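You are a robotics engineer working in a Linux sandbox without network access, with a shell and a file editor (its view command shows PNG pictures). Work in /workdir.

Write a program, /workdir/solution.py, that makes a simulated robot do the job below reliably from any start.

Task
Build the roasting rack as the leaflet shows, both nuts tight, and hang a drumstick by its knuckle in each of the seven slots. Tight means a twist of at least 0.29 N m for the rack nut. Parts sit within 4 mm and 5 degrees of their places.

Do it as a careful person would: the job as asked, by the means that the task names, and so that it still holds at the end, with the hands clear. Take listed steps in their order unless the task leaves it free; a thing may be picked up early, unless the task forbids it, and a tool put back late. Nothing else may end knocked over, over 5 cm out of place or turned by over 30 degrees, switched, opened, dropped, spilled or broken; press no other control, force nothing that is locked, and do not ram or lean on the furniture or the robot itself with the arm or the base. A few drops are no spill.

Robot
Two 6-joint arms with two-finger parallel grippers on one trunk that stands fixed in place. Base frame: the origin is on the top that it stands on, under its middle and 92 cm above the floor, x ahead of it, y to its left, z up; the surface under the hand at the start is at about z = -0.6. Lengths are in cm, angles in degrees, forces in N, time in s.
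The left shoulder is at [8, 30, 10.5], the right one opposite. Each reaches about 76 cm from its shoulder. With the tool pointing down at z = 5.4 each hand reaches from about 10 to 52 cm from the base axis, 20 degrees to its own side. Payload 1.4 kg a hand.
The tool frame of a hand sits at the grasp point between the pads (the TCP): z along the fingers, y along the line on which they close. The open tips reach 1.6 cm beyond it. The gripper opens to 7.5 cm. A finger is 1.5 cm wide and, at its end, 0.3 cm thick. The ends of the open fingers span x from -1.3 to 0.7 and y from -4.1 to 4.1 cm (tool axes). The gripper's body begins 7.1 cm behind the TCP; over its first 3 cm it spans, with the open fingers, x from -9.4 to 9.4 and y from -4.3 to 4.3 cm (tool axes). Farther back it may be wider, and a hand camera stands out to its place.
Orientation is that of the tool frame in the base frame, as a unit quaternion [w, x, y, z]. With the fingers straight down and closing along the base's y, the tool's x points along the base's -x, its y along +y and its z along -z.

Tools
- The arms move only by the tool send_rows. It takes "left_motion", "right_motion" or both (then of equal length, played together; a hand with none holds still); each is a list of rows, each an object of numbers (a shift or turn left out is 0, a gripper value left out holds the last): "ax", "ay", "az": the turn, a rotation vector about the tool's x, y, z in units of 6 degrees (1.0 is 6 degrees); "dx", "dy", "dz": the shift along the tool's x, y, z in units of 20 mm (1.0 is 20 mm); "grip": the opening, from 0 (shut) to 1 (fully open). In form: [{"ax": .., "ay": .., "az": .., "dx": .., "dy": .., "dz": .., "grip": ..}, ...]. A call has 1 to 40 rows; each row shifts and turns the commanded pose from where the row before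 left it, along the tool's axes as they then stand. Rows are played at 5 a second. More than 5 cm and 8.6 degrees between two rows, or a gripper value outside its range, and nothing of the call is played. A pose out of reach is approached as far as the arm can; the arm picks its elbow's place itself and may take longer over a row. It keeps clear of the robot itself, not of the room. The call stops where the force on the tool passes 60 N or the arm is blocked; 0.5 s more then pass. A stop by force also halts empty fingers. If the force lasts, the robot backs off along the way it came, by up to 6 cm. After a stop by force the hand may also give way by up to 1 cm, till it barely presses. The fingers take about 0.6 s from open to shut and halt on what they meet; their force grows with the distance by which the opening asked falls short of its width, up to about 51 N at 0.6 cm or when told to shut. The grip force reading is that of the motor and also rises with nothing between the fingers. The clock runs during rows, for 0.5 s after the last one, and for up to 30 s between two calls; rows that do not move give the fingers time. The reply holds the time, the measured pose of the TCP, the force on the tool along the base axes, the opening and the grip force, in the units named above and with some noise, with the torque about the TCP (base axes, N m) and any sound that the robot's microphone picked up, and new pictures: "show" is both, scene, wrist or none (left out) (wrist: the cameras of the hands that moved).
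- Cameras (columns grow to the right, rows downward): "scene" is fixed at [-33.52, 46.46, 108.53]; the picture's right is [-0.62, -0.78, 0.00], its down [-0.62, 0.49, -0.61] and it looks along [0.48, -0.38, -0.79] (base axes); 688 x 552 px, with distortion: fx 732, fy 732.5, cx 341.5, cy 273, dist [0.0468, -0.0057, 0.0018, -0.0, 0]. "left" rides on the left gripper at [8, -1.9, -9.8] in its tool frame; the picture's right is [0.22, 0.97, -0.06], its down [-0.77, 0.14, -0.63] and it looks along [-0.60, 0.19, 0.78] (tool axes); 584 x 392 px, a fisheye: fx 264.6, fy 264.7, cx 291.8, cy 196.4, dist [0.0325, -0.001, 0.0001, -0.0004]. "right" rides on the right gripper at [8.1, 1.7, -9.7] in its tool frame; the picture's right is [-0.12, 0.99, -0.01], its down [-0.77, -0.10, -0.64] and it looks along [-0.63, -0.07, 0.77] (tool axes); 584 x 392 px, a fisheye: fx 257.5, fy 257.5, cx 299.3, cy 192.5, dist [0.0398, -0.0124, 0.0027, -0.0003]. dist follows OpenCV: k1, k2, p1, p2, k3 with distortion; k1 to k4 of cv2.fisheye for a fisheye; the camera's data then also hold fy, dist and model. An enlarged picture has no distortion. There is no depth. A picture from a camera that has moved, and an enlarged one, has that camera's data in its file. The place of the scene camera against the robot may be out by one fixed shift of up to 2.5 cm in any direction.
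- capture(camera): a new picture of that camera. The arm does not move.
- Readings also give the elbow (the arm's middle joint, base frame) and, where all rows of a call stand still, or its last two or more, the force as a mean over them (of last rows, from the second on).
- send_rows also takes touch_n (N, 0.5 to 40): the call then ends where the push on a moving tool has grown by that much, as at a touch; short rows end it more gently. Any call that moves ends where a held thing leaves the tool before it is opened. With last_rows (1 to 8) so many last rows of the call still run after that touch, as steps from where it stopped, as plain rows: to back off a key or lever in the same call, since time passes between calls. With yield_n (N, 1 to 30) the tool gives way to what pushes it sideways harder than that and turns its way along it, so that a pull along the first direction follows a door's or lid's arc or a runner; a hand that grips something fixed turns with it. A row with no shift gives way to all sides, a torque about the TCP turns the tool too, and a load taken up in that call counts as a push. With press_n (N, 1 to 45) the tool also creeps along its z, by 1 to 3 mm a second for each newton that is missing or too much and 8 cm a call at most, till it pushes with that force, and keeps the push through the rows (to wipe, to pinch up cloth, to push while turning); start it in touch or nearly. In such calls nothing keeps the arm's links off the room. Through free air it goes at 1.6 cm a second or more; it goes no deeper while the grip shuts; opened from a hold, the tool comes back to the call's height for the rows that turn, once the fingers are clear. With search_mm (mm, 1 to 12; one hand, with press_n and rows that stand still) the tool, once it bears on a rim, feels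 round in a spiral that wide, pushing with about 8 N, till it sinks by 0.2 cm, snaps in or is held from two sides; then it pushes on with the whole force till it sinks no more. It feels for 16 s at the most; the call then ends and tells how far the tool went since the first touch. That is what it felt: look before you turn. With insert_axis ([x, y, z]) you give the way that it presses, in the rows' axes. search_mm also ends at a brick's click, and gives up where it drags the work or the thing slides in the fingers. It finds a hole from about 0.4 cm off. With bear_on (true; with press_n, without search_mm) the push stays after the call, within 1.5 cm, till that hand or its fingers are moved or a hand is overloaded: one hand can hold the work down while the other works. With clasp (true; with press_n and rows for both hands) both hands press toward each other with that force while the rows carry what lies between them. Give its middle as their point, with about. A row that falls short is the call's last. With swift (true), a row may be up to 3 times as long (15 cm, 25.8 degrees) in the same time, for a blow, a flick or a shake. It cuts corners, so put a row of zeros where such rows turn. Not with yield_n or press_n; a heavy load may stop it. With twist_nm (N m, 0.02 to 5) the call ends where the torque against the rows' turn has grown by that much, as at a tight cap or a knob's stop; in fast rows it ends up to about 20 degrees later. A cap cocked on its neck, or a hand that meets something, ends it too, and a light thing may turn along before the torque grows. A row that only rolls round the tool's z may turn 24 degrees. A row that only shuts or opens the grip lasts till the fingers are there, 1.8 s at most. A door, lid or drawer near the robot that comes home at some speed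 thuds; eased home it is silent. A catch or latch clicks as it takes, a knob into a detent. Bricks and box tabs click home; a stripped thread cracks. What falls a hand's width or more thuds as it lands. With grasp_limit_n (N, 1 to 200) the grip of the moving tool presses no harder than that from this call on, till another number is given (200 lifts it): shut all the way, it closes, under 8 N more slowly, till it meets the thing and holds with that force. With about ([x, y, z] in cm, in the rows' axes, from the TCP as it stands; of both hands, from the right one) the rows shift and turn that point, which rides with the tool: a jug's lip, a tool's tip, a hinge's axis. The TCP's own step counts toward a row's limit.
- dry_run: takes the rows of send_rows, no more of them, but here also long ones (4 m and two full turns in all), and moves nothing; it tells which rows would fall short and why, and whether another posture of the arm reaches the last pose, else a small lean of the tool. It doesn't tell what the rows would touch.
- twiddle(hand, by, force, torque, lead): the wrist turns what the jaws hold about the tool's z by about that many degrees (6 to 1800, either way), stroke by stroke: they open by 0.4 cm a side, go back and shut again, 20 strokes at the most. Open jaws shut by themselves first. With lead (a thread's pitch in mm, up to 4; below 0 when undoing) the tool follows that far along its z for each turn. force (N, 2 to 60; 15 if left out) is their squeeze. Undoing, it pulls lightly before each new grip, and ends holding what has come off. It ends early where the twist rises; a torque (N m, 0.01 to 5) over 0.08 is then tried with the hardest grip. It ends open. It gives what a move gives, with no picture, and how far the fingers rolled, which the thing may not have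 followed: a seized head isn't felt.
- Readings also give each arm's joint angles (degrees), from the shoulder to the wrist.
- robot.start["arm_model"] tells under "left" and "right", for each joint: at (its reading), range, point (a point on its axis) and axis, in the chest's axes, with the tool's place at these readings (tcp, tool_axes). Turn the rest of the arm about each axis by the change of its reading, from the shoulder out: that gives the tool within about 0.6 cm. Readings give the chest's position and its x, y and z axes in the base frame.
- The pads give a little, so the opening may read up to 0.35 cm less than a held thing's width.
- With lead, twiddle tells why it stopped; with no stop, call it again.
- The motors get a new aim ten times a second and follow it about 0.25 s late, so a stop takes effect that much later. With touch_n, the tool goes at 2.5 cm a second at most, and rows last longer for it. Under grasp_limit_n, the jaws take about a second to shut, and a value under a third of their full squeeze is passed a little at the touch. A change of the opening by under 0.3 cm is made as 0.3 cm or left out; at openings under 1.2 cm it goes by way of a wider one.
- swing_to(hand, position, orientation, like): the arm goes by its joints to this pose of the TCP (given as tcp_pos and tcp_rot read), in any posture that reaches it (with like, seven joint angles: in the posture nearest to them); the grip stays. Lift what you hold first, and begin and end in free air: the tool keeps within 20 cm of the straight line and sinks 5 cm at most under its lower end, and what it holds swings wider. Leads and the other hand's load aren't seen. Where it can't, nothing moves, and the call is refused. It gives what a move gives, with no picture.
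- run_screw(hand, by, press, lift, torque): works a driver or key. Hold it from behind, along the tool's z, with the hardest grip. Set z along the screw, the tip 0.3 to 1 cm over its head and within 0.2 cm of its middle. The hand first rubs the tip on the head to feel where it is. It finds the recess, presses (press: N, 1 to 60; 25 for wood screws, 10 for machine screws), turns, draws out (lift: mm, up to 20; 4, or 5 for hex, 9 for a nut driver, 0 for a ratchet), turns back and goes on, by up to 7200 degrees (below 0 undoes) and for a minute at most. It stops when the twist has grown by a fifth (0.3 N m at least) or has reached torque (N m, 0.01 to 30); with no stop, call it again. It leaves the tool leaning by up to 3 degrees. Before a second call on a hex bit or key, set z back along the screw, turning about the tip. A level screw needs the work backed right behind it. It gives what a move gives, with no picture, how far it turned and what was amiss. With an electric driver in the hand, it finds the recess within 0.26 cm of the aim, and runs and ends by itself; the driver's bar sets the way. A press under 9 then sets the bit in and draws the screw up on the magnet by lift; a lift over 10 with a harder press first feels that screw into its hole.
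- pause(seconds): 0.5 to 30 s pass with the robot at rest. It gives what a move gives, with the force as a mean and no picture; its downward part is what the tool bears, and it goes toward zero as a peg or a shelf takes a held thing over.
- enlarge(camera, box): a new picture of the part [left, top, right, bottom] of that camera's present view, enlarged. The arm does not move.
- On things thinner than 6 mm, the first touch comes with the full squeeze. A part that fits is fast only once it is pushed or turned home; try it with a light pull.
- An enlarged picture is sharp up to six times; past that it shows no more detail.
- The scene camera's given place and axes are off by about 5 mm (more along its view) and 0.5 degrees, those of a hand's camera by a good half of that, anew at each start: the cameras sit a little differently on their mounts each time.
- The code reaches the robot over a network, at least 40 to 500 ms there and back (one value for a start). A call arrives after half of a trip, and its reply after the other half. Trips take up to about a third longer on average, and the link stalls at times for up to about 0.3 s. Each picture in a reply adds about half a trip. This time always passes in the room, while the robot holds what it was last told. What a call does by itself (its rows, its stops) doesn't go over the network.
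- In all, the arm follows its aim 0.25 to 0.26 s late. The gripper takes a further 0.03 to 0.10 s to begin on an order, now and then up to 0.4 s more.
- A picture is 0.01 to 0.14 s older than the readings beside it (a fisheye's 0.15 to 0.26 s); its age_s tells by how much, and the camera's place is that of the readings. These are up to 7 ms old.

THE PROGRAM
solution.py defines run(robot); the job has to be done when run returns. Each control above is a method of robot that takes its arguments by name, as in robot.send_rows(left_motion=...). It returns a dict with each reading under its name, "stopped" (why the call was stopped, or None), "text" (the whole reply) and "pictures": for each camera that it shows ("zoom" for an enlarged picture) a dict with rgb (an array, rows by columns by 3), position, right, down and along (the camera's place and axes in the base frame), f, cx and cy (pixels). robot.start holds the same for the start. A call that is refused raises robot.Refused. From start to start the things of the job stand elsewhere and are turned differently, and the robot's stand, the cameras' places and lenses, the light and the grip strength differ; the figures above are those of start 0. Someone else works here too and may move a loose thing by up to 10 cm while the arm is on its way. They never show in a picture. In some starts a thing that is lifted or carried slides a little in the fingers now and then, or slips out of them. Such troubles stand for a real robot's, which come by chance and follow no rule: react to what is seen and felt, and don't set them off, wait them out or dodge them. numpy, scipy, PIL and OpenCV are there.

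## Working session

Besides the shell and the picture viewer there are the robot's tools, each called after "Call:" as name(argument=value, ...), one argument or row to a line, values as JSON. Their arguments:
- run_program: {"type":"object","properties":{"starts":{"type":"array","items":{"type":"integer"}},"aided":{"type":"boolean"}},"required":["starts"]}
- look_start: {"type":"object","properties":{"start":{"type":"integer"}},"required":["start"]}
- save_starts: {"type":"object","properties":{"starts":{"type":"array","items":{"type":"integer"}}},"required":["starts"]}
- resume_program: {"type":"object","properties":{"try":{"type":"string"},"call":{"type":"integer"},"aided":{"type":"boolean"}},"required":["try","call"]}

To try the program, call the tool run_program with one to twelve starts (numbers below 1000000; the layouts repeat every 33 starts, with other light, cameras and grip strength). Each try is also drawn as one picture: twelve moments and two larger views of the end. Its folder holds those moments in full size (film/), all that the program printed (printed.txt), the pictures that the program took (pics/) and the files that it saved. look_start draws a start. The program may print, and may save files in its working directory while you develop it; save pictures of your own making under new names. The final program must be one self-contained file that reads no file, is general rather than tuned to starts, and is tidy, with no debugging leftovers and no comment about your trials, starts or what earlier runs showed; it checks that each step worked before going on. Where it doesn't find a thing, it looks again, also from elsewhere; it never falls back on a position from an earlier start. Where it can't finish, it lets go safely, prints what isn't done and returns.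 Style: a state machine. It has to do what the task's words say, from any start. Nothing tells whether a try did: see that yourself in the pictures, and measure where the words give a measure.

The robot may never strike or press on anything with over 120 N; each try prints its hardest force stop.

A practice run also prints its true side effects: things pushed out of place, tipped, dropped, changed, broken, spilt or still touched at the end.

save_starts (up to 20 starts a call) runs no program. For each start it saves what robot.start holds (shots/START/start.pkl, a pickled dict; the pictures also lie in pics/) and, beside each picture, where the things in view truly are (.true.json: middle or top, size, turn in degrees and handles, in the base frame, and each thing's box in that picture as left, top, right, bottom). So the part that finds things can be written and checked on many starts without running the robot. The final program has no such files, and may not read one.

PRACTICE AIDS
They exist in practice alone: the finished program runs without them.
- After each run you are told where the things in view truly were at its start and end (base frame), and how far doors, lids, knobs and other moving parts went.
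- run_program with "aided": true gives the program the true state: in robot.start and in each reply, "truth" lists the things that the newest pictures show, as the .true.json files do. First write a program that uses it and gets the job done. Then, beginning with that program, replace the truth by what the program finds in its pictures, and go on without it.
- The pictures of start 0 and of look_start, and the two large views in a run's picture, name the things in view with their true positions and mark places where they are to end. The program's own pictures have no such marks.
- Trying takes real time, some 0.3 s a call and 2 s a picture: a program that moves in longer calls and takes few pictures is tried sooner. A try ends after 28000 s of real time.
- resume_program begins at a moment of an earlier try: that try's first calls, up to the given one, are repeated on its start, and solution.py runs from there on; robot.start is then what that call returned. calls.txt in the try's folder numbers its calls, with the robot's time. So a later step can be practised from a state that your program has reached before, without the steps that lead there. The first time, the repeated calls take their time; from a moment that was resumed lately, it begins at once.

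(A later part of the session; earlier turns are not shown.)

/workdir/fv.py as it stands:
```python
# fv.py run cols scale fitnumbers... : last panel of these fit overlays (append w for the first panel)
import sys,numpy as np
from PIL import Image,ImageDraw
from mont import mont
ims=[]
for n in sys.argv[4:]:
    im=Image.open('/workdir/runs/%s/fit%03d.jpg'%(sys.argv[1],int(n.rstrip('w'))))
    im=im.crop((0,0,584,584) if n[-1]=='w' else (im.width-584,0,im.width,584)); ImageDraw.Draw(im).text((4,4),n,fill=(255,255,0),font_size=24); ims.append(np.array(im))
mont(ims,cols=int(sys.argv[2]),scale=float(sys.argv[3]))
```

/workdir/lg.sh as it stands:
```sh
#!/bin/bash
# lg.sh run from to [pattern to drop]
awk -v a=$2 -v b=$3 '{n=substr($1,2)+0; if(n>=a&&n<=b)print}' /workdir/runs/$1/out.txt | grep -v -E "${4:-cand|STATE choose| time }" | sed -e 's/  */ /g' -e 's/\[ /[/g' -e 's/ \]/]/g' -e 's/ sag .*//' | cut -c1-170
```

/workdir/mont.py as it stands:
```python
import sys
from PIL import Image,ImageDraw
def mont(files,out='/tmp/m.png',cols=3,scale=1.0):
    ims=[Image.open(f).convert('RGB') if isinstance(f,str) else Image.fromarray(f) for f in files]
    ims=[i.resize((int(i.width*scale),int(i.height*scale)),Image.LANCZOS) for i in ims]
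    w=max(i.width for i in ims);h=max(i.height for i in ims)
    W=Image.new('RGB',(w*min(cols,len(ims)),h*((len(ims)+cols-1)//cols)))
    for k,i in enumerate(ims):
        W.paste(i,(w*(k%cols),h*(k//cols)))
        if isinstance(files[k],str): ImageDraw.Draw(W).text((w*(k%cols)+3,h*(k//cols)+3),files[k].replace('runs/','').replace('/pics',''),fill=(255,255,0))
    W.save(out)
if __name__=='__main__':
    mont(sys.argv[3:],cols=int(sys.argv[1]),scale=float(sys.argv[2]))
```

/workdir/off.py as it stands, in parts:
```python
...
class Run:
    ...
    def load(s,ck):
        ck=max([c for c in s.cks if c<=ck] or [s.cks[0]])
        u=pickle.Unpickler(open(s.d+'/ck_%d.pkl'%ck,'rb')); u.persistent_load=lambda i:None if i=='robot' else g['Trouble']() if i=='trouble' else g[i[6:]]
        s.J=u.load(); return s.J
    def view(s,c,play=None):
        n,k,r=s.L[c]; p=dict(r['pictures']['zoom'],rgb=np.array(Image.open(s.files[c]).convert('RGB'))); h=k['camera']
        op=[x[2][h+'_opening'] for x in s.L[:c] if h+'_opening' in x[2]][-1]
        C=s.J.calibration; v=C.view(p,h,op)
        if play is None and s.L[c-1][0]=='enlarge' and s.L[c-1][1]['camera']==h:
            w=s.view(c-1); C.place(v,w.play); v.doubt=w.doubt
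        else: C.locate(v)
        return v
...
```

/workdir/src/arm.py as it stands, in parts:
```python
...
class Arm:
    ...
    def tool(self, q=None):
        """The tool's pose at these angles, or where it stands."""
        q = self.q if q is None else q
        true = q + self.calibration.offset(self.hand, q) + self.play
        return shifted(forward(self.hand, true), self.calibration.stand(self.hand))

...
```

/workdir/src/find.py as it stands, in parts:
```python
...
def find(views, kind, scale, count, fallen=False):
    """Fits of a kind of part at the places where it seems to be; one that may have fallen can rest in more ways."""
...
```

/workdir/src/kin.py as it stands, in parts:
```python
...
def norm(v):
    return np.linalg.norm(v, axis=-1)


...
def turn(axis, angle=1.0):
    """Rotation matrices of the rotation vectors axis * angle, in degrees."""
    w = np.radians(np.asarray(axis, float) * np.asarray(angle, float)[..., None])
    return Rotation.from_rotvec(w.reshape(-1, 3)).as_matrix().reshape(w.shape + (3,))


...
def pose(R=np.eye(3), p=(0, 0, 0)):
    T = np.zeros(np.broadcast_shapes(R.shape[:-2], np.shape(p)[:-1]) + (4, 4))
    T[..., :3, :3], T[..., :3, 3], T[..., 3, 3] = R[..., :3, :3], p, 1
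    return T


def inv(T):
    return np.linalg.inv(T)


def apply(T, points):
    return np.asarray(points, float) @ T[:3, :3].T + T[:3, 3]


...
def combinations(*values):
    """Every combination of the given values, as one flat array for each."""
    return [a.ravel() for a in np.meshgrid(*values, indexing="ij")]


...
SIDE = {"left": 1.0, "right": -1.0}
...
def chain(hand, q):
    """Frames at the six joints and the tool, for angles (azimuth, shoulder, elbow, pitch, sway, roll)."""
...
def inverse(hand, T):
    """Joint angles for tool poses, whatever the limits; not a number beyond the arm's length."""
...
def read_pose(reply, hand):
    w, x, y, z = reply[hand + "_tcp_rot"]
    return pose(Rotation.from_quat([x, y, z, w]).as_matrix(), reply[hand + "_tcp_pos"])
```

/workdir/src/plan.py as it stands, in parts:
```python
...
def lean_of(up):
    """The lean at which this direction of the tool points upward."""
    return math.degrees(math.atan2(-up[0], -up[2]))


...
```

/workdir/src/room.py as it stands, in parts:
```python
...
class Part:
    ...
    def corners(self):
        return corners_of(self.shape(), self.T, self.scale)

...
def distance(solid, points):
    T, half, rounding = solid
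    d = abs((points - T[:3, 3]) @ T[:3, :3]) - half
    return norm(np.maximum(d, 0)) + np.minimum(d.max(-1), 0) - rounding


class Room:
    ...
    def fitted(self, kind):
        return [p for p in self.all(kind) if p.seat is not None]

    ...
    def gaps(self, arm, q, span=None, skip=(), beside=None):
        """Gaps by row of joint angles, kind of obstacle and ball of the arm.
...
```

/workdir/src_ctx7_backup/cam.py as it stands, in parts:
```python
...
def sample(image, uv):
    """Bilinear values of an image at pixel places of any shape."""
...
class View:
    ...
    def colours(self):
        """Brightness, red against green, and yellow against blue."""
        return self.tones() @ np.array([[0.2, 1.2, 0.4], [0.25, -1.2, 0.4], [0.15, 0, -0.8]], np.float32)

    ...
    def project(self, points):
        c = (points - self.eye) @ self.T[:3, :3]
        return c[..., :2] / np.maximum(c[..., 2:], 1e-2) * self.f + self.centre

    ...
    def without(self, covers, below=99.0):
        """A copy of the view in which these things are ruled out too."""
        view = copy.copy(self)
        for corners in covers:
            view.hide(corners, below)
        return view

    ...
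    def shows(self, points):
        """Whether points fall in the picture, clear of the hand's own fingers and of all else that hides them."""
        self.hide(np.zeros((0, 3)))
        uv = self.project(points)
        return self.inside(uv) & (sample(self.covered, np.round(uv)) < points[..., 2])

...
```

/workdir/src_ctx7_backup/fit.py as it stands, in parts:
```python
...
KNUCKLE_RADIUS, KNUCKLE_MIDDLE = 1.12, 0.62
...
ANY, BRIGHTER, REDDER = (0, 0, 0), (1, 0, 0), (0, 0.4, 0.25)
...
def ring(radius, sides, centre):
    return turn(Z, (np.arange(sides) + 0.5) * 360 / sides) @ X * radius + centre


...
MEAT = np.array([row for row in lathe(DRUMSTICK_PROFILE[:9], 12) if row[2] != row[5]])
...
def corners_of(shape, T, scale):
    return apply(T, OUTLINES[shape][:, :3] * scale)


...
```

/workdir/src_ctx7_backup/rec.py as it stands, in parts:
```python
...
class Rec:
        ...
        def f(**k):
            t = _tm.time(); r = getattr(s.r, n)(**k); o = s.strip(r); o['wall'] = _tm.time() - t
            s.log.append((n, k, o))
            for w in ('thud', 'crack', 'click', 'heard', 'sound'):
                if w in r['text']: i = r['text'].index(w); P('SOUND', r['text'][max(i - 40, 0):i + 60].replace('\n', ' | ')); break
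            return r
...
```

```bash
cd /workdir; ./lg.sh 030_start62 905 980 | head -50; python - <<'E'
import pickle
L=pickle.load(open('/workdir/runs/030_start62/log.pkl','rb'))
for i in (922,928,929,944,974): 
    t=L[i][2]['text']; k=t.find('out of reach'); print(i,len(L[i][1]['right_motion']),t[max(0,k-15):k+200].split('\n')[0])
E
python jq.py 030_start62 915 930
```

```text
[907] fit138 knuckle [29.09 -1.64 14.23] d [0.02 0.05 0.] [-0.11 -0.01 0.01] sup 0.90 0.55 60 LL
[907] fit139 rail [25.92 -7.47 13.34] d [-0.07 0.02 -0.01] [-0.28 0.13 0.01] sup 0.82 0.46 91 LL
[912] slid [0. 0.03 0.19]
[914] fit140 knuckle [27.29 -1.82 14.52] d [0. 0.02 -0.] [-0.07 -0.07 0.03] sup 0.93 0.60 58 LL
[914] held 2.11 0.98 tip 0.57 [-0.16 0.07 0.82] at [-0.05 2.01 1.18]
[919] fit141 knuckle [27.39 -1.79 13.41] d [0.2 0.08 0.01] [0.17 0.15 -0.] sup 0.90 0.42 40 L
[919] hung (-5.8, 1) [-0.07 2.06 -0.]
[919] STATE hang_drumstick
[919] fetch knuckle [18.24 18.84 1.82] right 0.49 z [0.05 0.21 -0.98]
[923] TROUBLE hang_drumstick the arm fell short
[923] STATE recover
[923] STATE hang_drumstick
[923] fetch knuckle [18.24 18.84 1.82] right 0.64 z [0.17 0.27 -0.95]
[927] fit142 drumstick [18.31 18.77 1.89] d [0.06 -0.07 0.05] [0.15 0.04 -0.23] sup 0.80 0.41 75 L
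[928] TROUBLE hang_drumstick the arm fell short
[928] STATE recover
[930] STATE search
[939] adopt drumstick [18.25 18.81 2.01] [-0.4 0.92 -0.07] 0.52 0.89
[939] STATE hang_drumstick
[939] fetch knuckle [18.25 18.81 2.01] right 0.48 z [0.05 0.21 -0.98]
[943] fit143 drumstick [18.24 18.78 1.98] d [-0. -0.02 -0.01] [-0.16 -0.11 0.09] sup 0.78 0.39 78 L
[944] TROUBLE hang_drumstick the arm fell short
[944] STATE recover
[946] STATE hang_drumstick
[946] fetch knuckle [18.24 18.78 1.98] right 0.26 z [0.17 0.27 -0.95]
[950] fit144 drumstick [18.28 18.8 1.98] d [0.03 0.01 -0.] [-0.07 -0.01 -0.19] sup 0.83 0.43 75 L
[951] TROUBLE hang_drumstick the arm fell short
[951] STATE recover
[953] STATE hang_drumstick
[953] fetch knuckle [18.28 18.8 1.98] right 1.02 z [0.18 0.27 -0.95]
[957] fit145 drumstick [18.28 18.76 2.] d [-0. -0.04 0.02] [-0.01 0.01 -0.01] sup 0.84 0.43 75 L
[958] TROUBLE hang_drumstick the arm fell short
[958] STATE recover
[960] STATE search
[969] adopt drumstick [18.29 18.81 1.87] [-0.39 0.92 -0.08] 0.50 0.88
[969] STATE hang_drumstick
[969] fetch knuckle [18.29 18.81 1.87] right 0.61 z [0.18 0.27 -0.95]
[973] fit146 drumstick [18.27 18.79 1.92] d [-0.01 -0.02 0.05] [0.08 0.03 0.17] sup 0.80 0.41 76 L
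[975] TROUBLE hang_drumstick the arm fell short
[975] STATE recover
[976] STATE hang_drumstick
[976] fetch knuckle [18.27 18.79 1.92] left 0.40 z [-0.25 -0.11 -0.96]
[978] TROUBLE hang_drumstick the arm fell short
[978] STATE recover
[979] STATE hang_drumstick
922 31 .0]
928 6 .8]
929 6 .6]
944 6 .3]
974 6 99]
915 l 1 q -57.8 9.3 90.1 58.7 14.0 29.1 | c-q -0.3 -0.0 -0.6 -0.4 -0.1 0.0 | p 27.2 -0.1 14.7 | F 0 -2 -0 tz 0.02 op 2.11  
916 l 1 q -57.8 9.3 90.1 58.7 14.0 29.0 | c-q -0.3 -0.0 -0.6 -0.4 -0.1 0.0 | p 27.2 -0.1 14.7 | F 0 -1 -1 tz -0.01 op 3.42 G3.4 
917 l 7 q -57.9 10.5 77.8 69.0 14.0 29.0 | c-q -0.1 1.1 -1.3 0.5 -0.3 -0.0 | p 27.3 -0.2 19.5 | F -1 3 -4 tz 0.00 op 3.42  
920 r 1 q -3.2 -20.4 84.3 85.9 0.3 0.5 | c-q 0.2 0.7 -1.1 0.3 -0.2 0.1 | p 26.4 -31.1 28.5 | F 0 0 0 tz -0.02 op 3.90 G4.0 
921 l 13 q -0.8 -19.7 82.5 85.6 0.9 0.9 | c-q 0.6 -0.3 0.7 0.2 -1.1 -0.9 | p 27.0 29.9 29.1 | F 1 -1 2 tz 0.04 op 3.42  
922 r 31 q 82.1 56.5 32.0 75.2 -5.3 34.5 | c-q 0.2 0.8 -1.0 0.3 0.9 1.0 | p 17.1 20.5 7.9 | F 1 -2 0 tz -0.01 op 3.90  
924 r 1 q 82.0 56.7 31.6 75.5 -5.4 34.6 | c-q 0.1 -0.1 0.4 -0.3 0.1 -0.1 | p 17.2 20.5 7.9 | F 0 -1 -1 tz 0.03 op 3.90 G4.0 
925 r 6 q 84.1 49.0 48.7 63.2 -10.6 35.5 | c-q 0.5 -1.1 0.9 -1.2 -0.7 0.2 | p 16.8 20.4 7.3 | F 0 3 0 tz 0.01 op 3.90  
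928 r 6 q 84.1 49.0 48.7 63.2 -10.6 35.5 | c-q 0.9 -2.7 11.5 -12.1 -0.7 -0.5 | p 16.8 20.4 7.3 | F 1 2 -0 tz -0.02 op 3.90  
929 r 6 q 84.0 49.8 39.1 70.6 -10.9 35.9 | c-q 0.7 -3.8 12.8 -10.8 -0.4 -0.4 | p 17.0 20.5 11.0 | F -1 -2 -1 tz 0.01 op 3.90  
```

```bash
cd /workdir && grep -n TROUBLE runs/030_start62/out.txt | head -3; ./lg.sh 030_start62 125 215 | head -50
```

```text
94:[159] TROUBLE lay_rail the tray is not where it was
108:[178] TROUBLE lay_rail the tray is not where it was
387:[863] TROUBLE hang_drumstick the drumstick is not where it was
[125] circled [0.04 0.13 -1.16] [1.3 -2.1 -0.6]
[126] pushed [-0.04 0.06 -1.26] [1.9 -1.6 1.1]
[127] home [-0.02 -0.06 -0.13] [-0.7 1.5 8.6]
[132] fit11 standing post [25.42 3.55 0.26] d [0.03 0. -0.12] [-0.27 -0.19 1.01] sup 0.97 0.56 96 L
[132] STATE lay_rail
[132] fetch rail [46.72 -1.98 2.04] right 0.92 z [0.52 -0.04 -0.85]
[137] fit12 rail [46.47 -1.57 1.99] d [-0.25 0.41 -0.05] [0.06 0.02 -0.55] sup 0.84 0.46 179 -
[139] fit13 rail [46.46 -1.54 1.99] d [-0.01 0.03 0.01] [0.05 0.04 -0.12] sup 0.88 0.51 163 -
[147] miss [0. 0.04 0.03] [1.5 1.5 0.3]
[148] open -0.06 57.80
[152] fit14 rail [26.15 -7.75 15.17] d [0.12 -0. 0.1] [0.32 19.88 -0.28] sup 0.84 0.48 231 LL
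[152] fit15 frame [26.33 -7.63 -0.] d [-0.11 0.19 -0.] [0. 0. -0.2] sup 0.76 0.39 474 LL
[159] fit16 frame [26.33 -7.66 0.] d [0. -0.03 0.01] [-0. -0. 1.19] sup 0.40 0.21 435 --
[159] TROUBLE lay_rail the tray is not where it was
[159] STATE recover
[161] STATE check
[174] fit17 tray [26.33 -7.64 -0.01] d [-0. -0. -0.] [-0. -0. 0.04] sup 0.67 0.43 230 LLLLLLLL
[174] fit18 standing post [27.39 -19.04 0.26] d [-0.01 0.15 0.22] [0.15 0.56 2.42] sup 0.77 0.45 465 LLLLL
[174] seen post 12.10 [12.14 0.04 0.28]
[174] fit19 standing post [25.35 3.75 0.34] d [0.02 -0.06 0.08] [0.35 0.09 -0.45] sup 0.79 0.50 330 LLLLL
[174] seen post -12.10 [-12.11 0.04 0.37]
[174] STATE lay_rail
[178] fit20 rail [25.95 -7.79 17.92] d [-0.06 0.03 -0.13] [-0.37 1.46 0.18] sup 0.88 0.54 224 --
[178] fit21 frame [26.29 -7.54 -0.01] d [-0.03 0.1 0.] [0. -0. 1.1] sup 0.41 0.22 432 --
[178] TROUBLE lay_rail the tray is not where it was
[178] STATE recover
[184] STATE check
[196] fit22 tray [26.35 -7.67 -0.01] d [0.02 -0.03 -0.] [-0. -0. 0.01] sup 0.68 0.44 213 LLLLLLLL
[196] fit23 standing post [27.44 -19.06 0.3] d [-0.02 0.02 0.05] [-0.04 -0.21 0.77] sup 0.77 0.47 391 LLLLL
[196] seen post 12.10 [12.13 0.07 0.33]
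[196] fit24 standing post [25.34 3.73 0.33] d [-0.01 0.01 -0.01] [0.01 0.12 -0.15] sup 0.75 0.45 354 LLLLL
[196] seen post -12.10 [-12.12 0.01 0.36]
[196] STATE lay_rail
[196] fetch rail [46.46 -1.54 1.99] right 1.17 z [0.52 -0.04 -0.85]
[200] fit25 rail [46.34 -1.44 2.06] d [-0.12 0.1 0.07] [0.03 0.02 0.07] sup 0.87 0.47 179 -
[202] fit26 rail [46.35 -1.38 2.07] d [0.01 0.07 0.01] [0.04 0.04 -0.15] sup 0.85 0.50 154 -
[211] miss [-0.07 0.04 -0.06] [-0.8 -1.8 -0.5]
[212] open -0.06 57.80
```

```bash
cd /workdir && python - <<'E'
import pickle
L=pickle.load(open('/workdir/runs/030_start62/log.pkl','rb'))
for i in (922,928,929,944,974,976,978,979): 
    t=L[i][2]['text']; k=t.find('out of reach'); print(i,len(L[i][1]['right_motion']),t[k+45:k+250].split('\n')[0], L[i][2]['left_tcp_pos'],L[i][2]['right_tcp_pos'])
E
./lg.sh 030_start62 212 240;./lg.sh 030_start62 845 880;  python fv.py 030_start62 1 0.6 15 16 21
```

```text
922 31 n: row 31 (row 31: the arm would meet the other arm; short by 0.3 cm and 0.0 degrees) [27.01, 29.92, 29.1] [17.11, 20.48, 7.89]
928 6 n: row 1 (row 1: the arm would meet the other arm; short by 0.4 cm and 1.0 degrees) [27.01, 29.92, 29.1] [16.77, 20.41, 7.29]
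929 6 n: row 6 (row 6: the arm would meet the other arm; short by 0.7 cm and 0.0 degrees) [27.01, 29.92, 29.1] [16.97, 20.49, 10.99]
944 6 n: row 2 (row 2: the arm would meet the other arm; short by 0.5 cm and 0.0 degrees) [27.01, 29.92, 29.1] [16.93, 20.85, 7.23]
974 6 n: row 1 (row 1: the arm would meet the other arm; short by 0.3 cm and 1.0 degrees) [27.01, 29.92, 29.1] [16.56, 20.53, 7.79]
976 6 n: row 6 (row 6: the arm would meet the other arm; short by 0.6 cm and 0.0 degrees) [27.01, 29.92, 29.1] [16.88, 20.48, 11.17]
978 28 n: row 1 (row 1: the arm would meet the other arm; short by 1.2 cm and 1.0 degrees) [27.01, 29.9, 29.1] [16.86, 20.47, 11.16]
979 6 n: row 1 (row 1: the arm would meet the other arm; short by 0.7 cm and 0.0 degrees) [27.01, 29.9, 29.1] [16.86, 20.47, 11.16]
[212] open -0.06 57.80
[216] fit27 rail [26.44 -7.54 16.22] d [0.01 0.03 -0.11] [-0.05 1.56 0.21] sup 0.78 0.43 232 LL
[216] fit28 frame [26.33 -7.64 -0.01] d [-0.02 0.03 -0.] [0. 0. -0.04] sup 0.71 0.39 474 LL
[223] fit29 frame [26.33 -7.63 -0.01] d [0. 0.01 0.] [0. 0. -0.02] sup 0.69 0.39 408 LL
[223] above [-0.04 0.05 0.32 -0.07 0.05 0.29]
[225] below [-0.17 0.08 -0.31 -0.14 0.08 -0.19] [0.1 0.2 0.3]
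[226] circled [0.07 0.48 -0.54 0.02 0.47 -0.15] [1.2 -0.4 1.]
[227] circled [-0.28 -0.3 -0.82 -0.49 -0.33 -1.42] [1.3 -0.2 -2.1]
[228] pushed [-0.02 -0.05 -0.94 -0.11 -0.06 -0.94] [1.6 1.6 -0.5]
[229] home [0.18 0.02 -0.01 0.26 0.03 0.] [-0.1 1.7 4.1]
[234] fit30 rail [26.31 -7.68 13.36] d [-0.02 -0.05 -0.02] [0. 0.32 -0.04] sup 0.73 0.36 179 L
[234] rail [0.05 -0.03 14.18] [-0.32 0.03 -0.04]
[234] STATE fit_nut
[234] fetch nut [39.79 2.19 0.78] right 2.28 z [0.01 0.26 -0.97]
[238] fit31 nut [39.76 2.16 0.82] d [-0.04 -0.04 0.04] [-0. -0. -0.] sup 0.98 0.56 41 L
[846] fit128 knuckle [29.47 -7.06 14.36] d [-0.02 0.04 -0.01] [0.01 0.41 -0.01] sup 0.96 0.58 48 --
[846] fit129 rail [25.93 -7.47 13.36] d [-0.02 -0.02 0.02] [-0.01 -0.61 0.12] sup 0.72 0.36 82 --
[851] slid [-0.09 0.04 0.11]
[854] fit130 knuckle [27.69 -7.22 14.27] d [-0.01 0.01 0.] [0.05 0.35 -0.02] sup 0.96 0.61 48 --
[854] held 2.11 1.01 tip 0.29 [0.03 0.08 0.84] at [-0.1 1.93 0.87]
[859] fit131 knuckle [27.86 -7.23 13.45] d [0.2 0.09 0.01] [0.23 0.47 -0.] sup 0.90 0.31 40 L
[859] hung (0.0, 1) [-0.08 2.07 0.]
[859] STATE hang_drumstick
[859] fetch knuckle [30.07 22.1 1.96] left 0.88 z [0.24 -0.6 -0.77]
[863] fit132 drumstick [30.03 22.03 1.97] d [-0.04 -0.07 0.] [0.07 0.04 0.01] sup 0.55 0.27 80 L
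[863] TROUBLE hang_drumstick the drumstick is not where it was
[863] STATE recover
[864] STATE search
[876] adopt drumstick [30.08 22.07 1.96] [-0.38 0.92 -0.09] 0.52 0.88
[876] STATE hang_drumstick
[876] fetch knuckle [30.08 22.07 1.96] left 0.80 z [0.13 -0.32 -0.94]
```

View /tmp/m.png

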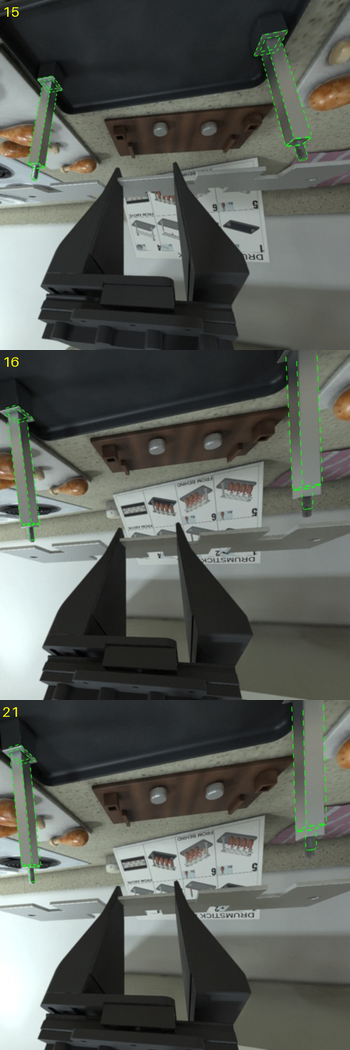

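```bash
cd /workdir && cat > a_.py <<'E'
from off import *
R=Run('030_start62',930); J=R.J
l,r=J.arms
def seg(a,b,n=30): return np.linspace(a,b,n)
for i in (922,925,928,929,944,974,976,978):
    rep=R.L[i][2]; ql,qr=[inverse(h,read_pose(rep,h)) for h in SIDE]
    Fl,Fr=chain('left',ql),chain('right',qr)
    P_=lambda F:[f[:3,3] for f in F]
    a,b=P_(Fl),P_(Fr)
    def segs(F):
        p=P_(F); return {'up':seg(p[1],p[2]),'fore':seg(apply(F[2],(0,0,6)),p[3]),'wr':seg(p[3],p[4]),'hand':seg(p[4],apply(F[6],(-4.4,0,-7))),'fing':seg(apply(F[6],(-4.4,0,-7)),p[6]),'cam':seg(p[4],apply(F[6],(8,0,-10)))}
    A,B=segs(Fl),segs(Fr)
    d=sorted((round(spatial.distance.cdist(A[m],B[n]).min(),1),m,n) for m in A for n in B)[:6]
    print(i,qr.round(),[(float(x),m,n) for x,m,n in d], J.room.gaps(r,qr[None],beside=ql[None]).min(2).round(1))
print(l.rest,r.rest)
E
python a_.py
```

```text
922 [82. 57. 32. 75. -5. 34.] [(10.6, 'up', 'fing'), (10.6, 'up', 'hand'), (12.1, 'cam', 'wr'), (12.2, 'cam', 'fore'), (13.4, 'cam', 'cam'), (13.4, 'cam', 'hand')] [[ 2.5  2.1  4.7  2.1  5.4 12.7]]
925 [ 84.  49.  49.  63. -11.  35.] [(10.0, 'up', 'fing'), (10.0, 'up', 'hand'), (13.0, 'up', 'cam'), (13.0, 'up', 'wr'), (13.9, 'cam', 'wr'), (14.0, 'cam', 'fore')] [[ 2.3  1.8  3.8  3.1  7.4 16. ]]
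928 [ 84.  49.  49.  63. -11.  35.] [(10.0, 'up', 'fing'), (10.0, 'up', 'hand'), (13.0, 'up', 'cam'), (13.0, 'up', 'wr'), (13.9, 'cam', 'wr'), (14.0, 'cam', 'fore')] [[ 2.3  1.8  3.8  3.1  7.4 16. ]]
929 [ 84.  50.  39.  71. -11.  36.] [(11.0, 'up', 'fing'), (11.0, 'up', 'hand'), (13.1, 'cam', 'wr'), (13.2, 'cam', 'cam'), (13.2, 'cam', 'hand'), (14.0, 'up', 'cam')] [[ 4.4  2.2  7.5  0.7  4.6 13.9]]
944 [82. 56. 35. 73. -4. 35.] [(10.2, 'up', 'fing'), (10.2, 'up', 'hand'), (12.2, 'cam', 'wr'), (12.3, 'cam', 'fore'), (13.6, 'up', 'cam'), (13.6, 'up', 'wr')] [[ 2.2  1.9  4.1  2.5  5.8 13.6]]
974 [ 84.  48.  49.  63. -11.  35.] [(10.0, 'up', 'fing'), (10.0, 'up', 'hand'), (13.1, 'up', 'cam'), (13.1, 'up', 'wr'), (14.0, 'cam', 'wr'), (14.2, 'cam', 'fore')] [[ 2.6  1.6  4.3  2.8  7.1 15.9]]
976 [ 84.  50.  38.  72. -10.  35.] [(11.1, 'up', 'fing'), (11.1, 'up', 'hand'), (13.0, 'cam', 'wr'), (13.1, 'cam', 'cam'), (13.1, 'cam', 'hand'), (14.1, 'cam', 'fore')] [[ 4.6  2.3  7.7  0.6  4.4 13.5]]
978 [ 84.  50.  38.  72. -10.  35.] [(11.1, 'up', 'fing'), (11.1, 'up', 'hand'), (13.0, 'cam', 'wr'), (13.1, 'cam', 'cam'), (13.1, 'cam', 'hand'), (14.1, 'up', 'cam')] [[ 4.6  2.3  7.7  0.7  4.4 13.6]]
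[  0. -20.  84.  86.   0.   0.] [ -2.59 -20.    84.    86.     0.     0.  ]
```

```bash
cd /workdir && python - <<'E'
import json,glob
for s in range(33):
    t=json.load(open(sorted(glob.glob(f'shots/{s}/pics/*scene*.true.json'))[0]))
    if s==0: print(type(t), (t if isinstance(t,list) else t.get('things',t))[:1])
    break
E
sed -n 1,60p dry.py; cat dry.sh; python mont.py 2 0.7 shots/29/pics/*scene.png shots/32/pics/*scene.png
```

```text
<class 'dict'> [{'name': 'drip tray', 'centre': [19.9, 4.0, 0.8], 'size': [28.3, 13.6, 2.9], 'yaw': -86.0, 'tilt': 0, 'foot_top_z': [-0.6, 2.3], 'box': [262, 278, 433, 424]}]
# dry.py starts... : run the state machine on a perfect kinematic robot with true part poses (no vision)
import sys,json,glob,pickle,time,os
import numpy as np
np.set_printoptions(precision=1,suppress=True,linewidth=200)
exec(''.join(open('/workdir/src/%s.py'%x).read() for x in 'kin cam fit find arm room plan job'.split()))
V=int(os.environ.get('V',0)); LOG=[]
def P(*a):
    LOG.append(a)
    if V and a[0] not in('fast','wrench','above','below','miss','open','held','seen','home','pushed'): print(*['%.2f'%x if isinstance(x,float) else x for x in a])
def checkpoint(*a): pass
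class Fake:
    class Refused(Exception): pass
    def __init__(s,n):
        s.start=pickle.load(open(f'/workdir/shots/{n%33}/start.pkl','rb')); s.T={h:forward(h,np.array([0,-8,82,84,0,0.])) for h in SIDE}; s.op={h:7.5 for h in SIDE}
        s.rows=0; s.worst=np.full(6,9.)
    def reply(s):
        r=dict(stopped=None,text='')
        for h in SIDE:
            x,y,z,w=Rotation.from_matrix(s.T[h][:3,:3]).as_quat()
            r.update({h+'_tcp_pos':s.T[h][:3,3],h+'_tcp_rot':[w,x,y,z],h+'_opening':s.op[h],h+'_finger_force':2,h+'_wrist_force':[0,0,0],h+'_ft_torque':[0,0,.6 if hasattr(s,'J') and s.J.part and s.J.part.turns>5.5 else .06]})
        return r
    def send_rows(s,swift,grasp_limit_n,**m):
        (k,rows),=m.items(); h=k[:-7]
        for row in rows:
            s.T[h]=s.T[h]@pose(turn(np.array([row['ax'],row['ay'],row['az']])*6),np.array([row['dx'],row['dy'],row['dz']])*2); s.rows+=1
            if 'grip' in row: s.op[h]=row['grip']*7.5 or WIDTHS[getattr(s.J,'by','nut') if s.J.part.kind=='drumstick' else s.J.part.kind]*s.J.scale
            q=inverse(h,s.T[h])
            if slack(q)<-2.5: P('LIMIT',h,q)
        return s.reply()
class NoView:
    doubt=0.03
    def __getattr__(s,n): return lambda *a,**k:s
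Arm.glance=Arm.look=lambda s,*a:NoView()
best_views=lambda v,*a:v
_sweep=Arm.sweep
def sweep(s,way):
    J=s.robot.J; c=np.vstack([s.aim,way]); q=np.vstack([np.linspace(a,b,12) for a,b in zip(c,c[1:])])
    G=J.room.gaps(s,q,beside=J.room.other(s).aim[None]).min((0,2)); s.robot.worst=np.minimum(s.robot.worst,G)
    if G.min()<0: P('TIGHT',s.hand,J.state,G)
    if len(way)>1: P('vias',len(way)-1,int(effort(c[1:],c[:-1]).sum()),int(effort(c[0],c[-1])))
    if s.load and s.by=='knuckle':
        for x in q: swing(s,s.tool(x))
    _sweep(s,way)
Arm.sweep=sweep
def swing(a,tool):
    g=lean_of(tool[2,:3]); lam=max(a.lam,12) if a.squeeze>3 else a.lam; a.alpha=np.clip(a.alpha,g-lam,g+lam)
class Dry(Job):
    def rise(s):
        
        for a in s.arms: a.reply=a.robot.reply(); a.aim=a.sent=a.q
        n=s.n; th={}; rnd=s.rnd=np.random.default_rng(n)
        for f in glob.glob(f'/workdir/shots/{n%33}/pics/*.true.json'):
            for t in json.load(open(f))['things']: th[t['name'],tuple(t['centre'])]=t
        s.calibration.errors=s.calibration.errors+np.tile(ERROR_SPREAD*np.r_[np.ones(6),np.zeros(15)],2)*rnd.normal(0,1,42)
        tr=next(t for t in th.values() if t['name']=='drip tray'); s.scale=k=tr['size'][0]/29.2; z0=tr['foot_top_z'][0]
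        floor=grid(*SPACE,1.0,0); s.room.tall=0*floor[...,0]
        for t in th.values():
            c=np.array(t['centre'])-z0*Z; nm=t['name']
            if nm=='kettle': s.room.tall=25.*(np.minimum(norm(floor[...,:2]-c[:2])-10,norm(floor[...,:2]-t['handles'][0][:2])-4)<0)
            if 'yaw' not in t: continue
#!/bin/bash
# dry.sh offset : all 33 layouts
cd /workdir; export OMP_NUM_THREADS=1; o=${1:-0}; (python ${2:-dry.py} $(seq $o $((o+16))) > /tmp/d1.txt 2>&1 &  python ${2:-dry.py} $(seq $((o+17)) $((o+32))) > /tmp/d2.txt 2>&1; wait); cat /tmp/d1.txt /tmp/d2.txt | sed -E -e 's/  */ /g' -e 's/[pnk][LR](0\.[7-9]|[12]\.[0-9]) //g' -e 's/lim 0 //'
```

View /tmp/m.png

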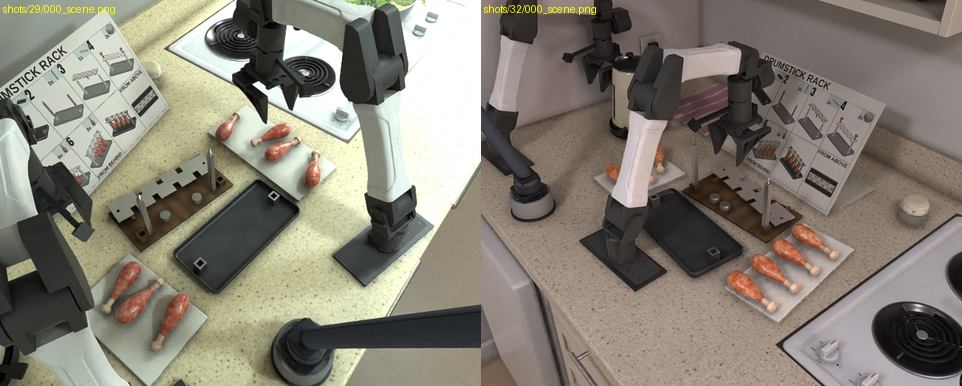

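```bash
cd /workdir && for s in 46 55; do echo == $s; grep -E "upright|TROUBLE|hung|fetch knuckle" runs/030_start$s/out.txt | sed -e 's/  */ /g' -e 's/\[ /[/g' -e 's/ \]/]/g' -e 's/upright/u/' -e 's/ z .*//' | cut -c1-100 | awk '/fetch/{buf=$0; n=0; next} {buf=buf"\n"$0; n++} /hung/{if(n>6) print buf}' | head -42; done
```

```text
== 46
[775] fetch knuckle [44.47 -36.42 2.01] right 1.09
[790] u 4.00 slant 3.92 tilt -0.09 way 14.62 15 0.50 6.80 [-0.09 -0.02 1.01]
[793] u 1.67 slant -15.40 tilt -0.08 way 14.62 15 0.50 6.20 [0.29 0.02 0.72]
[796] u 4.48 slant -24.60 tilt -0.09 way 14.62 15 0.50 6.70 [-0.06 -0.01 0.95]
[799] u 4.48 slant -33.92 tilt -0.09 way 14.62 15 0.50 6.80 [0. -0. 0.87]
[802] u 5.40 slant -42.37 tilt -0.09 way 14.62 15 0.50 6.20 [-0.06 -0.02 1.02]
[805] u 6.08 slant -50.02 tilt -0.08 way 14.62 15 0.50 6.30 [-0.02 -0.03 0.92]
[808] u 8.88 slant -54.51 tilt -0.08 way 44.62 10 0.25 6.70 [-0.1 -0.04 1.02]
[812] u 11.76 slant 2.45 tilt -0.06 way 44.62 10 0.25 7.10 [0.37 0.05 0.49]
[827] hung (2.9, -1) [0.12 -1.99 0.1]
== 55
[1025] fetch knuckle [32.14 5.47 2.15] left 1.22
[1045] u 29.06 slant 34.32 tilt 0.02 way 311.79 30 0.37 5.30 [-0.03 0.05 0.98]
[1048] u 51.28 slant 24.77 tilt 0.09 way 311.79 40 0.32 5.40 [-0.13 0.04 0.87]
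[1051] u 27.66 slant 21.64 tilt 0.03 way 341.79 30 0.46 5.10 [0.07 0.04 0.69]
[1054] u 58.48 slant 31.36 tilt 0.11 way 341.79 25 0.42 5.30 [-0.16 0.01 0.95]
[1057] u 27.70 slant 34.06 tilt 0.02 way 266.79 25 0.33 5.50 [0. 0.07 0.92]
[1060] u 28.54 slant 2.31 tilt 0.03 way 341.79 30 0.46 5.30 [-0.08 0.03 0.94]
[1063] u 56.63 slant 28.97 tilt 0.12 way 341.79 30 0.46 4.80 [-0.16 0.01 0.84]
[1066] u 27.71 slant 31.69 tilt 0.03 way 341.79 25 0.42 4.90 [-0.03 0.01 1.01]
[1069] u 29.84 slant 2.20 tilt 0.04 way 341.79 30 0.46 5.20 [0.03 0.03 0.81]
[1083] hung (-5.8, 1) [-0.1 2.14 0.]
```

```bash
cd /workdir && for s in 46 55; do echo == $s; grep -E "TROUBLE" runs/030_start$s/out.txt | cut -c1-8 | tr '\n' ' '; done; echo; sh -c 'grep -E "upright|TROUBLE|hung|fetch knuckle| drumstick \[.*sup" runs/030_start46/out.txt' | sed -e 's/  */ /g' -e 's/\[ /[/g' -e 's/ \]/]/g' -e 's/upright/u/' -e 's/ z .*//' -e 's/drumstick \[.*sup/sup/' | cut -c1-90 | awk '/TROUBLE/&&!f{f=1; for(i=NR-20;i<NR;i++)print a[i]} {a[NR]=$0}' ;  ./lg.sh 030_start55 1045 1069 'upright|rail' | sed -e 's/drumstick \[.*sup/sup/'
```

```text
== 46
[940] TR [968] TR == 55
[877] TR [905] TR [986] TR [1014] T [1025] T 
[901] fetch knuckle [35.95 28.45 2.06] left 0.88
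[906] fit136 sup 0.82 0.42 79 L
[915] fit137 sup 0.93 0.54 87 LL
[915] u 43.30 slant 16.54 tilt -0.04 way -1.13 45 0.43 2.90 [-0.09 0. 0.56]
[918] fit138 sup 0.98 0.63 53 LL
[918] u 66.59 slant 24.13 tilt 0.03 way -1.13 45 0.43 2.30 [-0.23 0.04 0.8]
[921] fit139 sup 0.89 0.52 93 LL
[921] u 41.09 slant 19.31 tilt -0.03 way -1.13 40 0.46 2.30 [-0.14 -0.01 0.69]
[924] fit140 sup 0.96 0.52 52 LL
[924] u 71.55 slant 31.77 tilt 0.05 way -1.13 45 0.43 7.20 [-0.23 -0.01 0.84]
[927] fit141 sup 0.85 0.47 104 LL
[927] u 35.18 slant 22.29 tilt -0.04 way -1.13 35 0.48 6.90 [-0.1 0.04 0.77]
[930] fit142 sup 0.90 0.46 48 LL
[930] u 62.12 slant 27.80 tilt 0.03 way -1.13 45 0.43 6.70 [-0.33 0.03 0.87]
[933] fit143 sup 0.75 0.36 104 LL
[933] u 35.64 slant 17.58 tilt -0.03 way -1.13 35 0.48 7.30 [-0.23 0.02 0.78]
[936] fit144 sup 0.87 0.43 54 LL
[936] u 69.26 slant 34.67 tilt 0.04 way -1.13 45 0.43 6.70 [-0.22 -0. 0.88]
[939] fit145 sup 0.82 0.45 105 LL
[939] u 34.42 slant 23.74 tilt -0.05 way -1.13 35 0.48 6.40 [-0.07 -0. 0.56]
[1045] fit162 sup 0.81 0.43 110 LL
[1048] fit163 sup 0.83 0.43 42 LL
[1051] fit164 sup 0.81 0.46 112 LL
[1054] fit165 sup 0.82 0.44 50 LL
[1057] fit166 sup 0.74 0.41 113 LL
[1060] fit167 sup 0.75 0.43 110 LL
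[1063] fit168 sup 0.82 0.44 50 LL
[1066] fit169 sup 0.76 0.41 113 LL
[1069] fit170 sup 0.73 0.43 88 LL
```

```bash
cd /workdir && python - <<'E'
import cv2,numpy as np
ims=[cv2.imread(f'runs/030_start{s}/fit{n}.jpg')[:,:584] for s,n in ((46,139),(46,140),(46,144),(55,163),(55,165),(55,170))]
cv2.imwrite('/tmp/m.png',cv2.resize(np.vstack([np.hstack(ims[:3]),np.hstack(ims[3:])]),None,fx=.7,fy=.7,interpolation=cv2.INTER_AREA))
E
```

```text
(no output)
```

View /tmp/m.png

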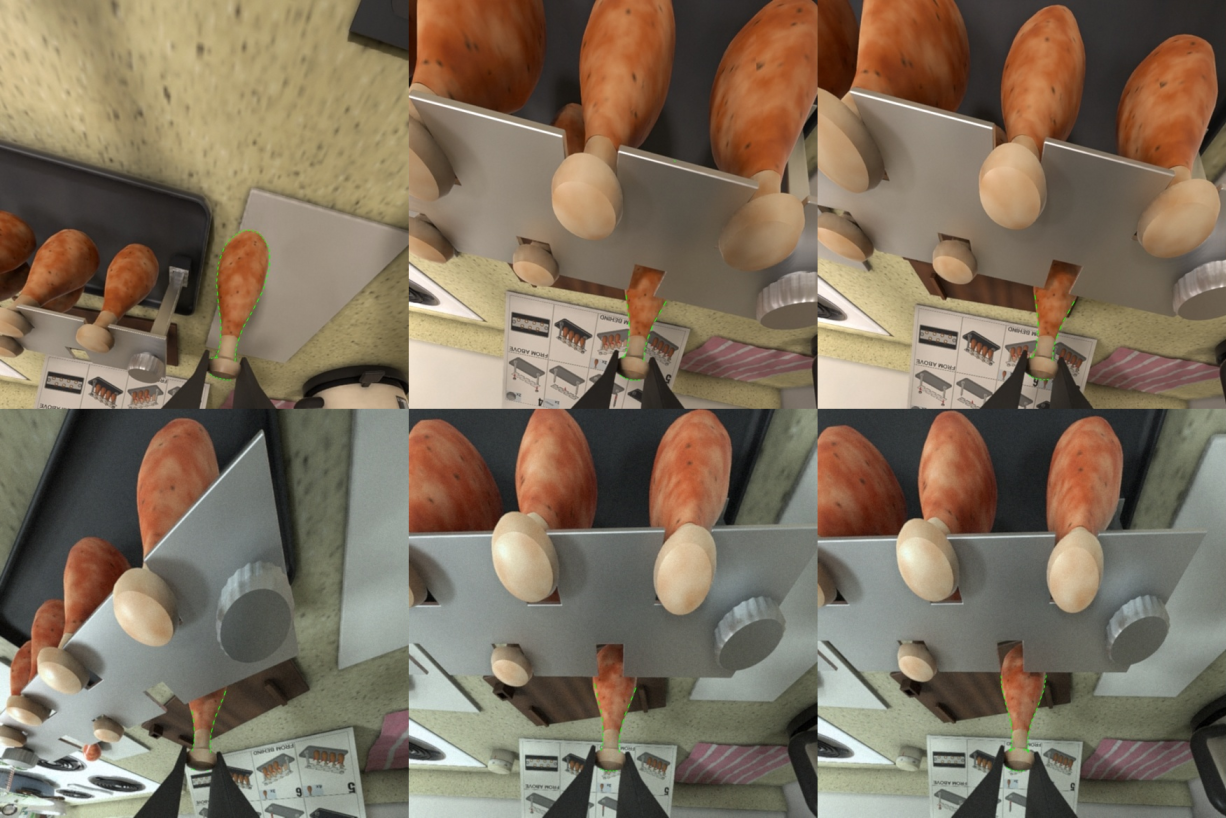

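```bash
cd /workdir && cat > a_.py <<'E'
from off import *
def scores(view, pivot, scale):
    swing, tilt = combinations(range(-80, 121, 4), range(-24, 25, 3))
    poses = pivot @ pose(turn(Y, swing) @ turn(X, 180 + tilt)) @ pose(p=-KNUCKLE_MIDDLE * scale * Z)
    points, normals = (v @ poses[:, :3, :3].swapaxes(1, 2) for v in ((MEAT[:, :3] + MEAT[:, 3:6]) * scale / 2, MEAT[:, 6:9]))
    points += poses[:, None, :3, 3]
    areas = np.maximum((normals * (view.eye - points)).sum(-1), 0) * norm(MEAT[:, 3:5]) / norm(view.eye - points) ** 3
    full=areas.sum(1)
    areas *= view.without([apply(pivot, np.vstack([ring(1.0, 8, Z * z) for z in (-0.5, 0.5)]))]).shows(points)
    meat, bone = (sample(view.colours() @ np.float32(REDDER), view.project(p)) for p in (points, apply(pivot, ring(0.4, 9, 0))))
    s=(areas * np.clip((meat - np.median(bone) - 0.13) / 0.06, -1, 1)).sum(1).reshape(51,-1)
    return s.max(1),(areas.sum(1)/full).reshape(51,-1)[:,8]
np.set_printoptions(precision=2,linewidth=200)
print(np.arange(-80,121,4)[21:41:2])
for run,calls in (('030_start46',(921,924,930,936)),('030_start55',(1048,1054,1060,1063,1069))):
    R=Run(run,calls[0]); J=R.J
    for c in calls:
        v=R.view(c-1); hung=[corners_of("drumstick", p.T, J.scale * np.array([1.1, 1.1, 1])) for p in J.room.fitted("drumstick")]
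        w=v.without([J.rail.corners(),*hung],J.rail.T[2,3]); s,vis=scores(w,v.tool@pose(p=(-.1,0,.75)),J.scale)
        ln=lean_of(v.tool[2,:3])
        print(c,'lean %.0f'%ln,'at',apply(inv(J.rail.T),v.tool[:3,3]).round(1),'vis %.2f'%vis[int((ln+82)/4)],(s/s.max())[21:41:2])
E
python a_.py
```

```text
[ 4 12 20 28 36 44 52 60 68 76]
921 lean 22 at [-17.3  -3.1   1.8] vis 1.00 [ 0.16  0.36  0.5   0.77  0.94  0.92  0.74  0.43  0.18 -0.29]
924 lean 40 at [-6.3  4.9  4.4] vis 0.35 [0.29 0.47 0.54 0.69 0.65 0.79 0.75 0.82 0.95 0.37]
930 lean 34 at [-6.3  5.1  4.6] vis 0.44 [ 0.28  0.55  0.61  0.7   0.71  0.71  0.67  0.81  0.72 -0.44]
936 lean 35 at [-5.9  5.3  4.5] vis 0.44 [ 0.32  0.6   0.73  0.79  0.78  0.79  0.75  0.91  1.   -0.15]
1048 lean 27 at [-6.5  5.5  3.5] vis 0.46 [ 0.22  0.45  0.49  0.8   0.79  0.98  0.93  0.7   0.26 -1.05]
1054 lean 27 at [-5.9  6.   5. ] vis 0.68 [ 0.36  0.7   0.76  0.82  0.92  0.85  0.91  0.84  0.1  -1.26]
1060 lean 26 at [-7.   5.2  2.5] vis 1.00 [ 0.28  0.54  0.85  1.    0.8   0.56  0.09 -0.2  -0.71 -1.32]
1063 lean 28 at [-5.9  5.6  5.2] vis 0.62 [ 0.32  0.66  0.78  0.66  0.92  0.95  0.96  0.73 -0.15 -2.13]
1069 lean 28 at [-6.4  5.7  5.8] vis 0.74 [ 0.32  0.66  0.79  0.74  0.9   0.94  0.9   0.23 -0.83 -1.71]
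```

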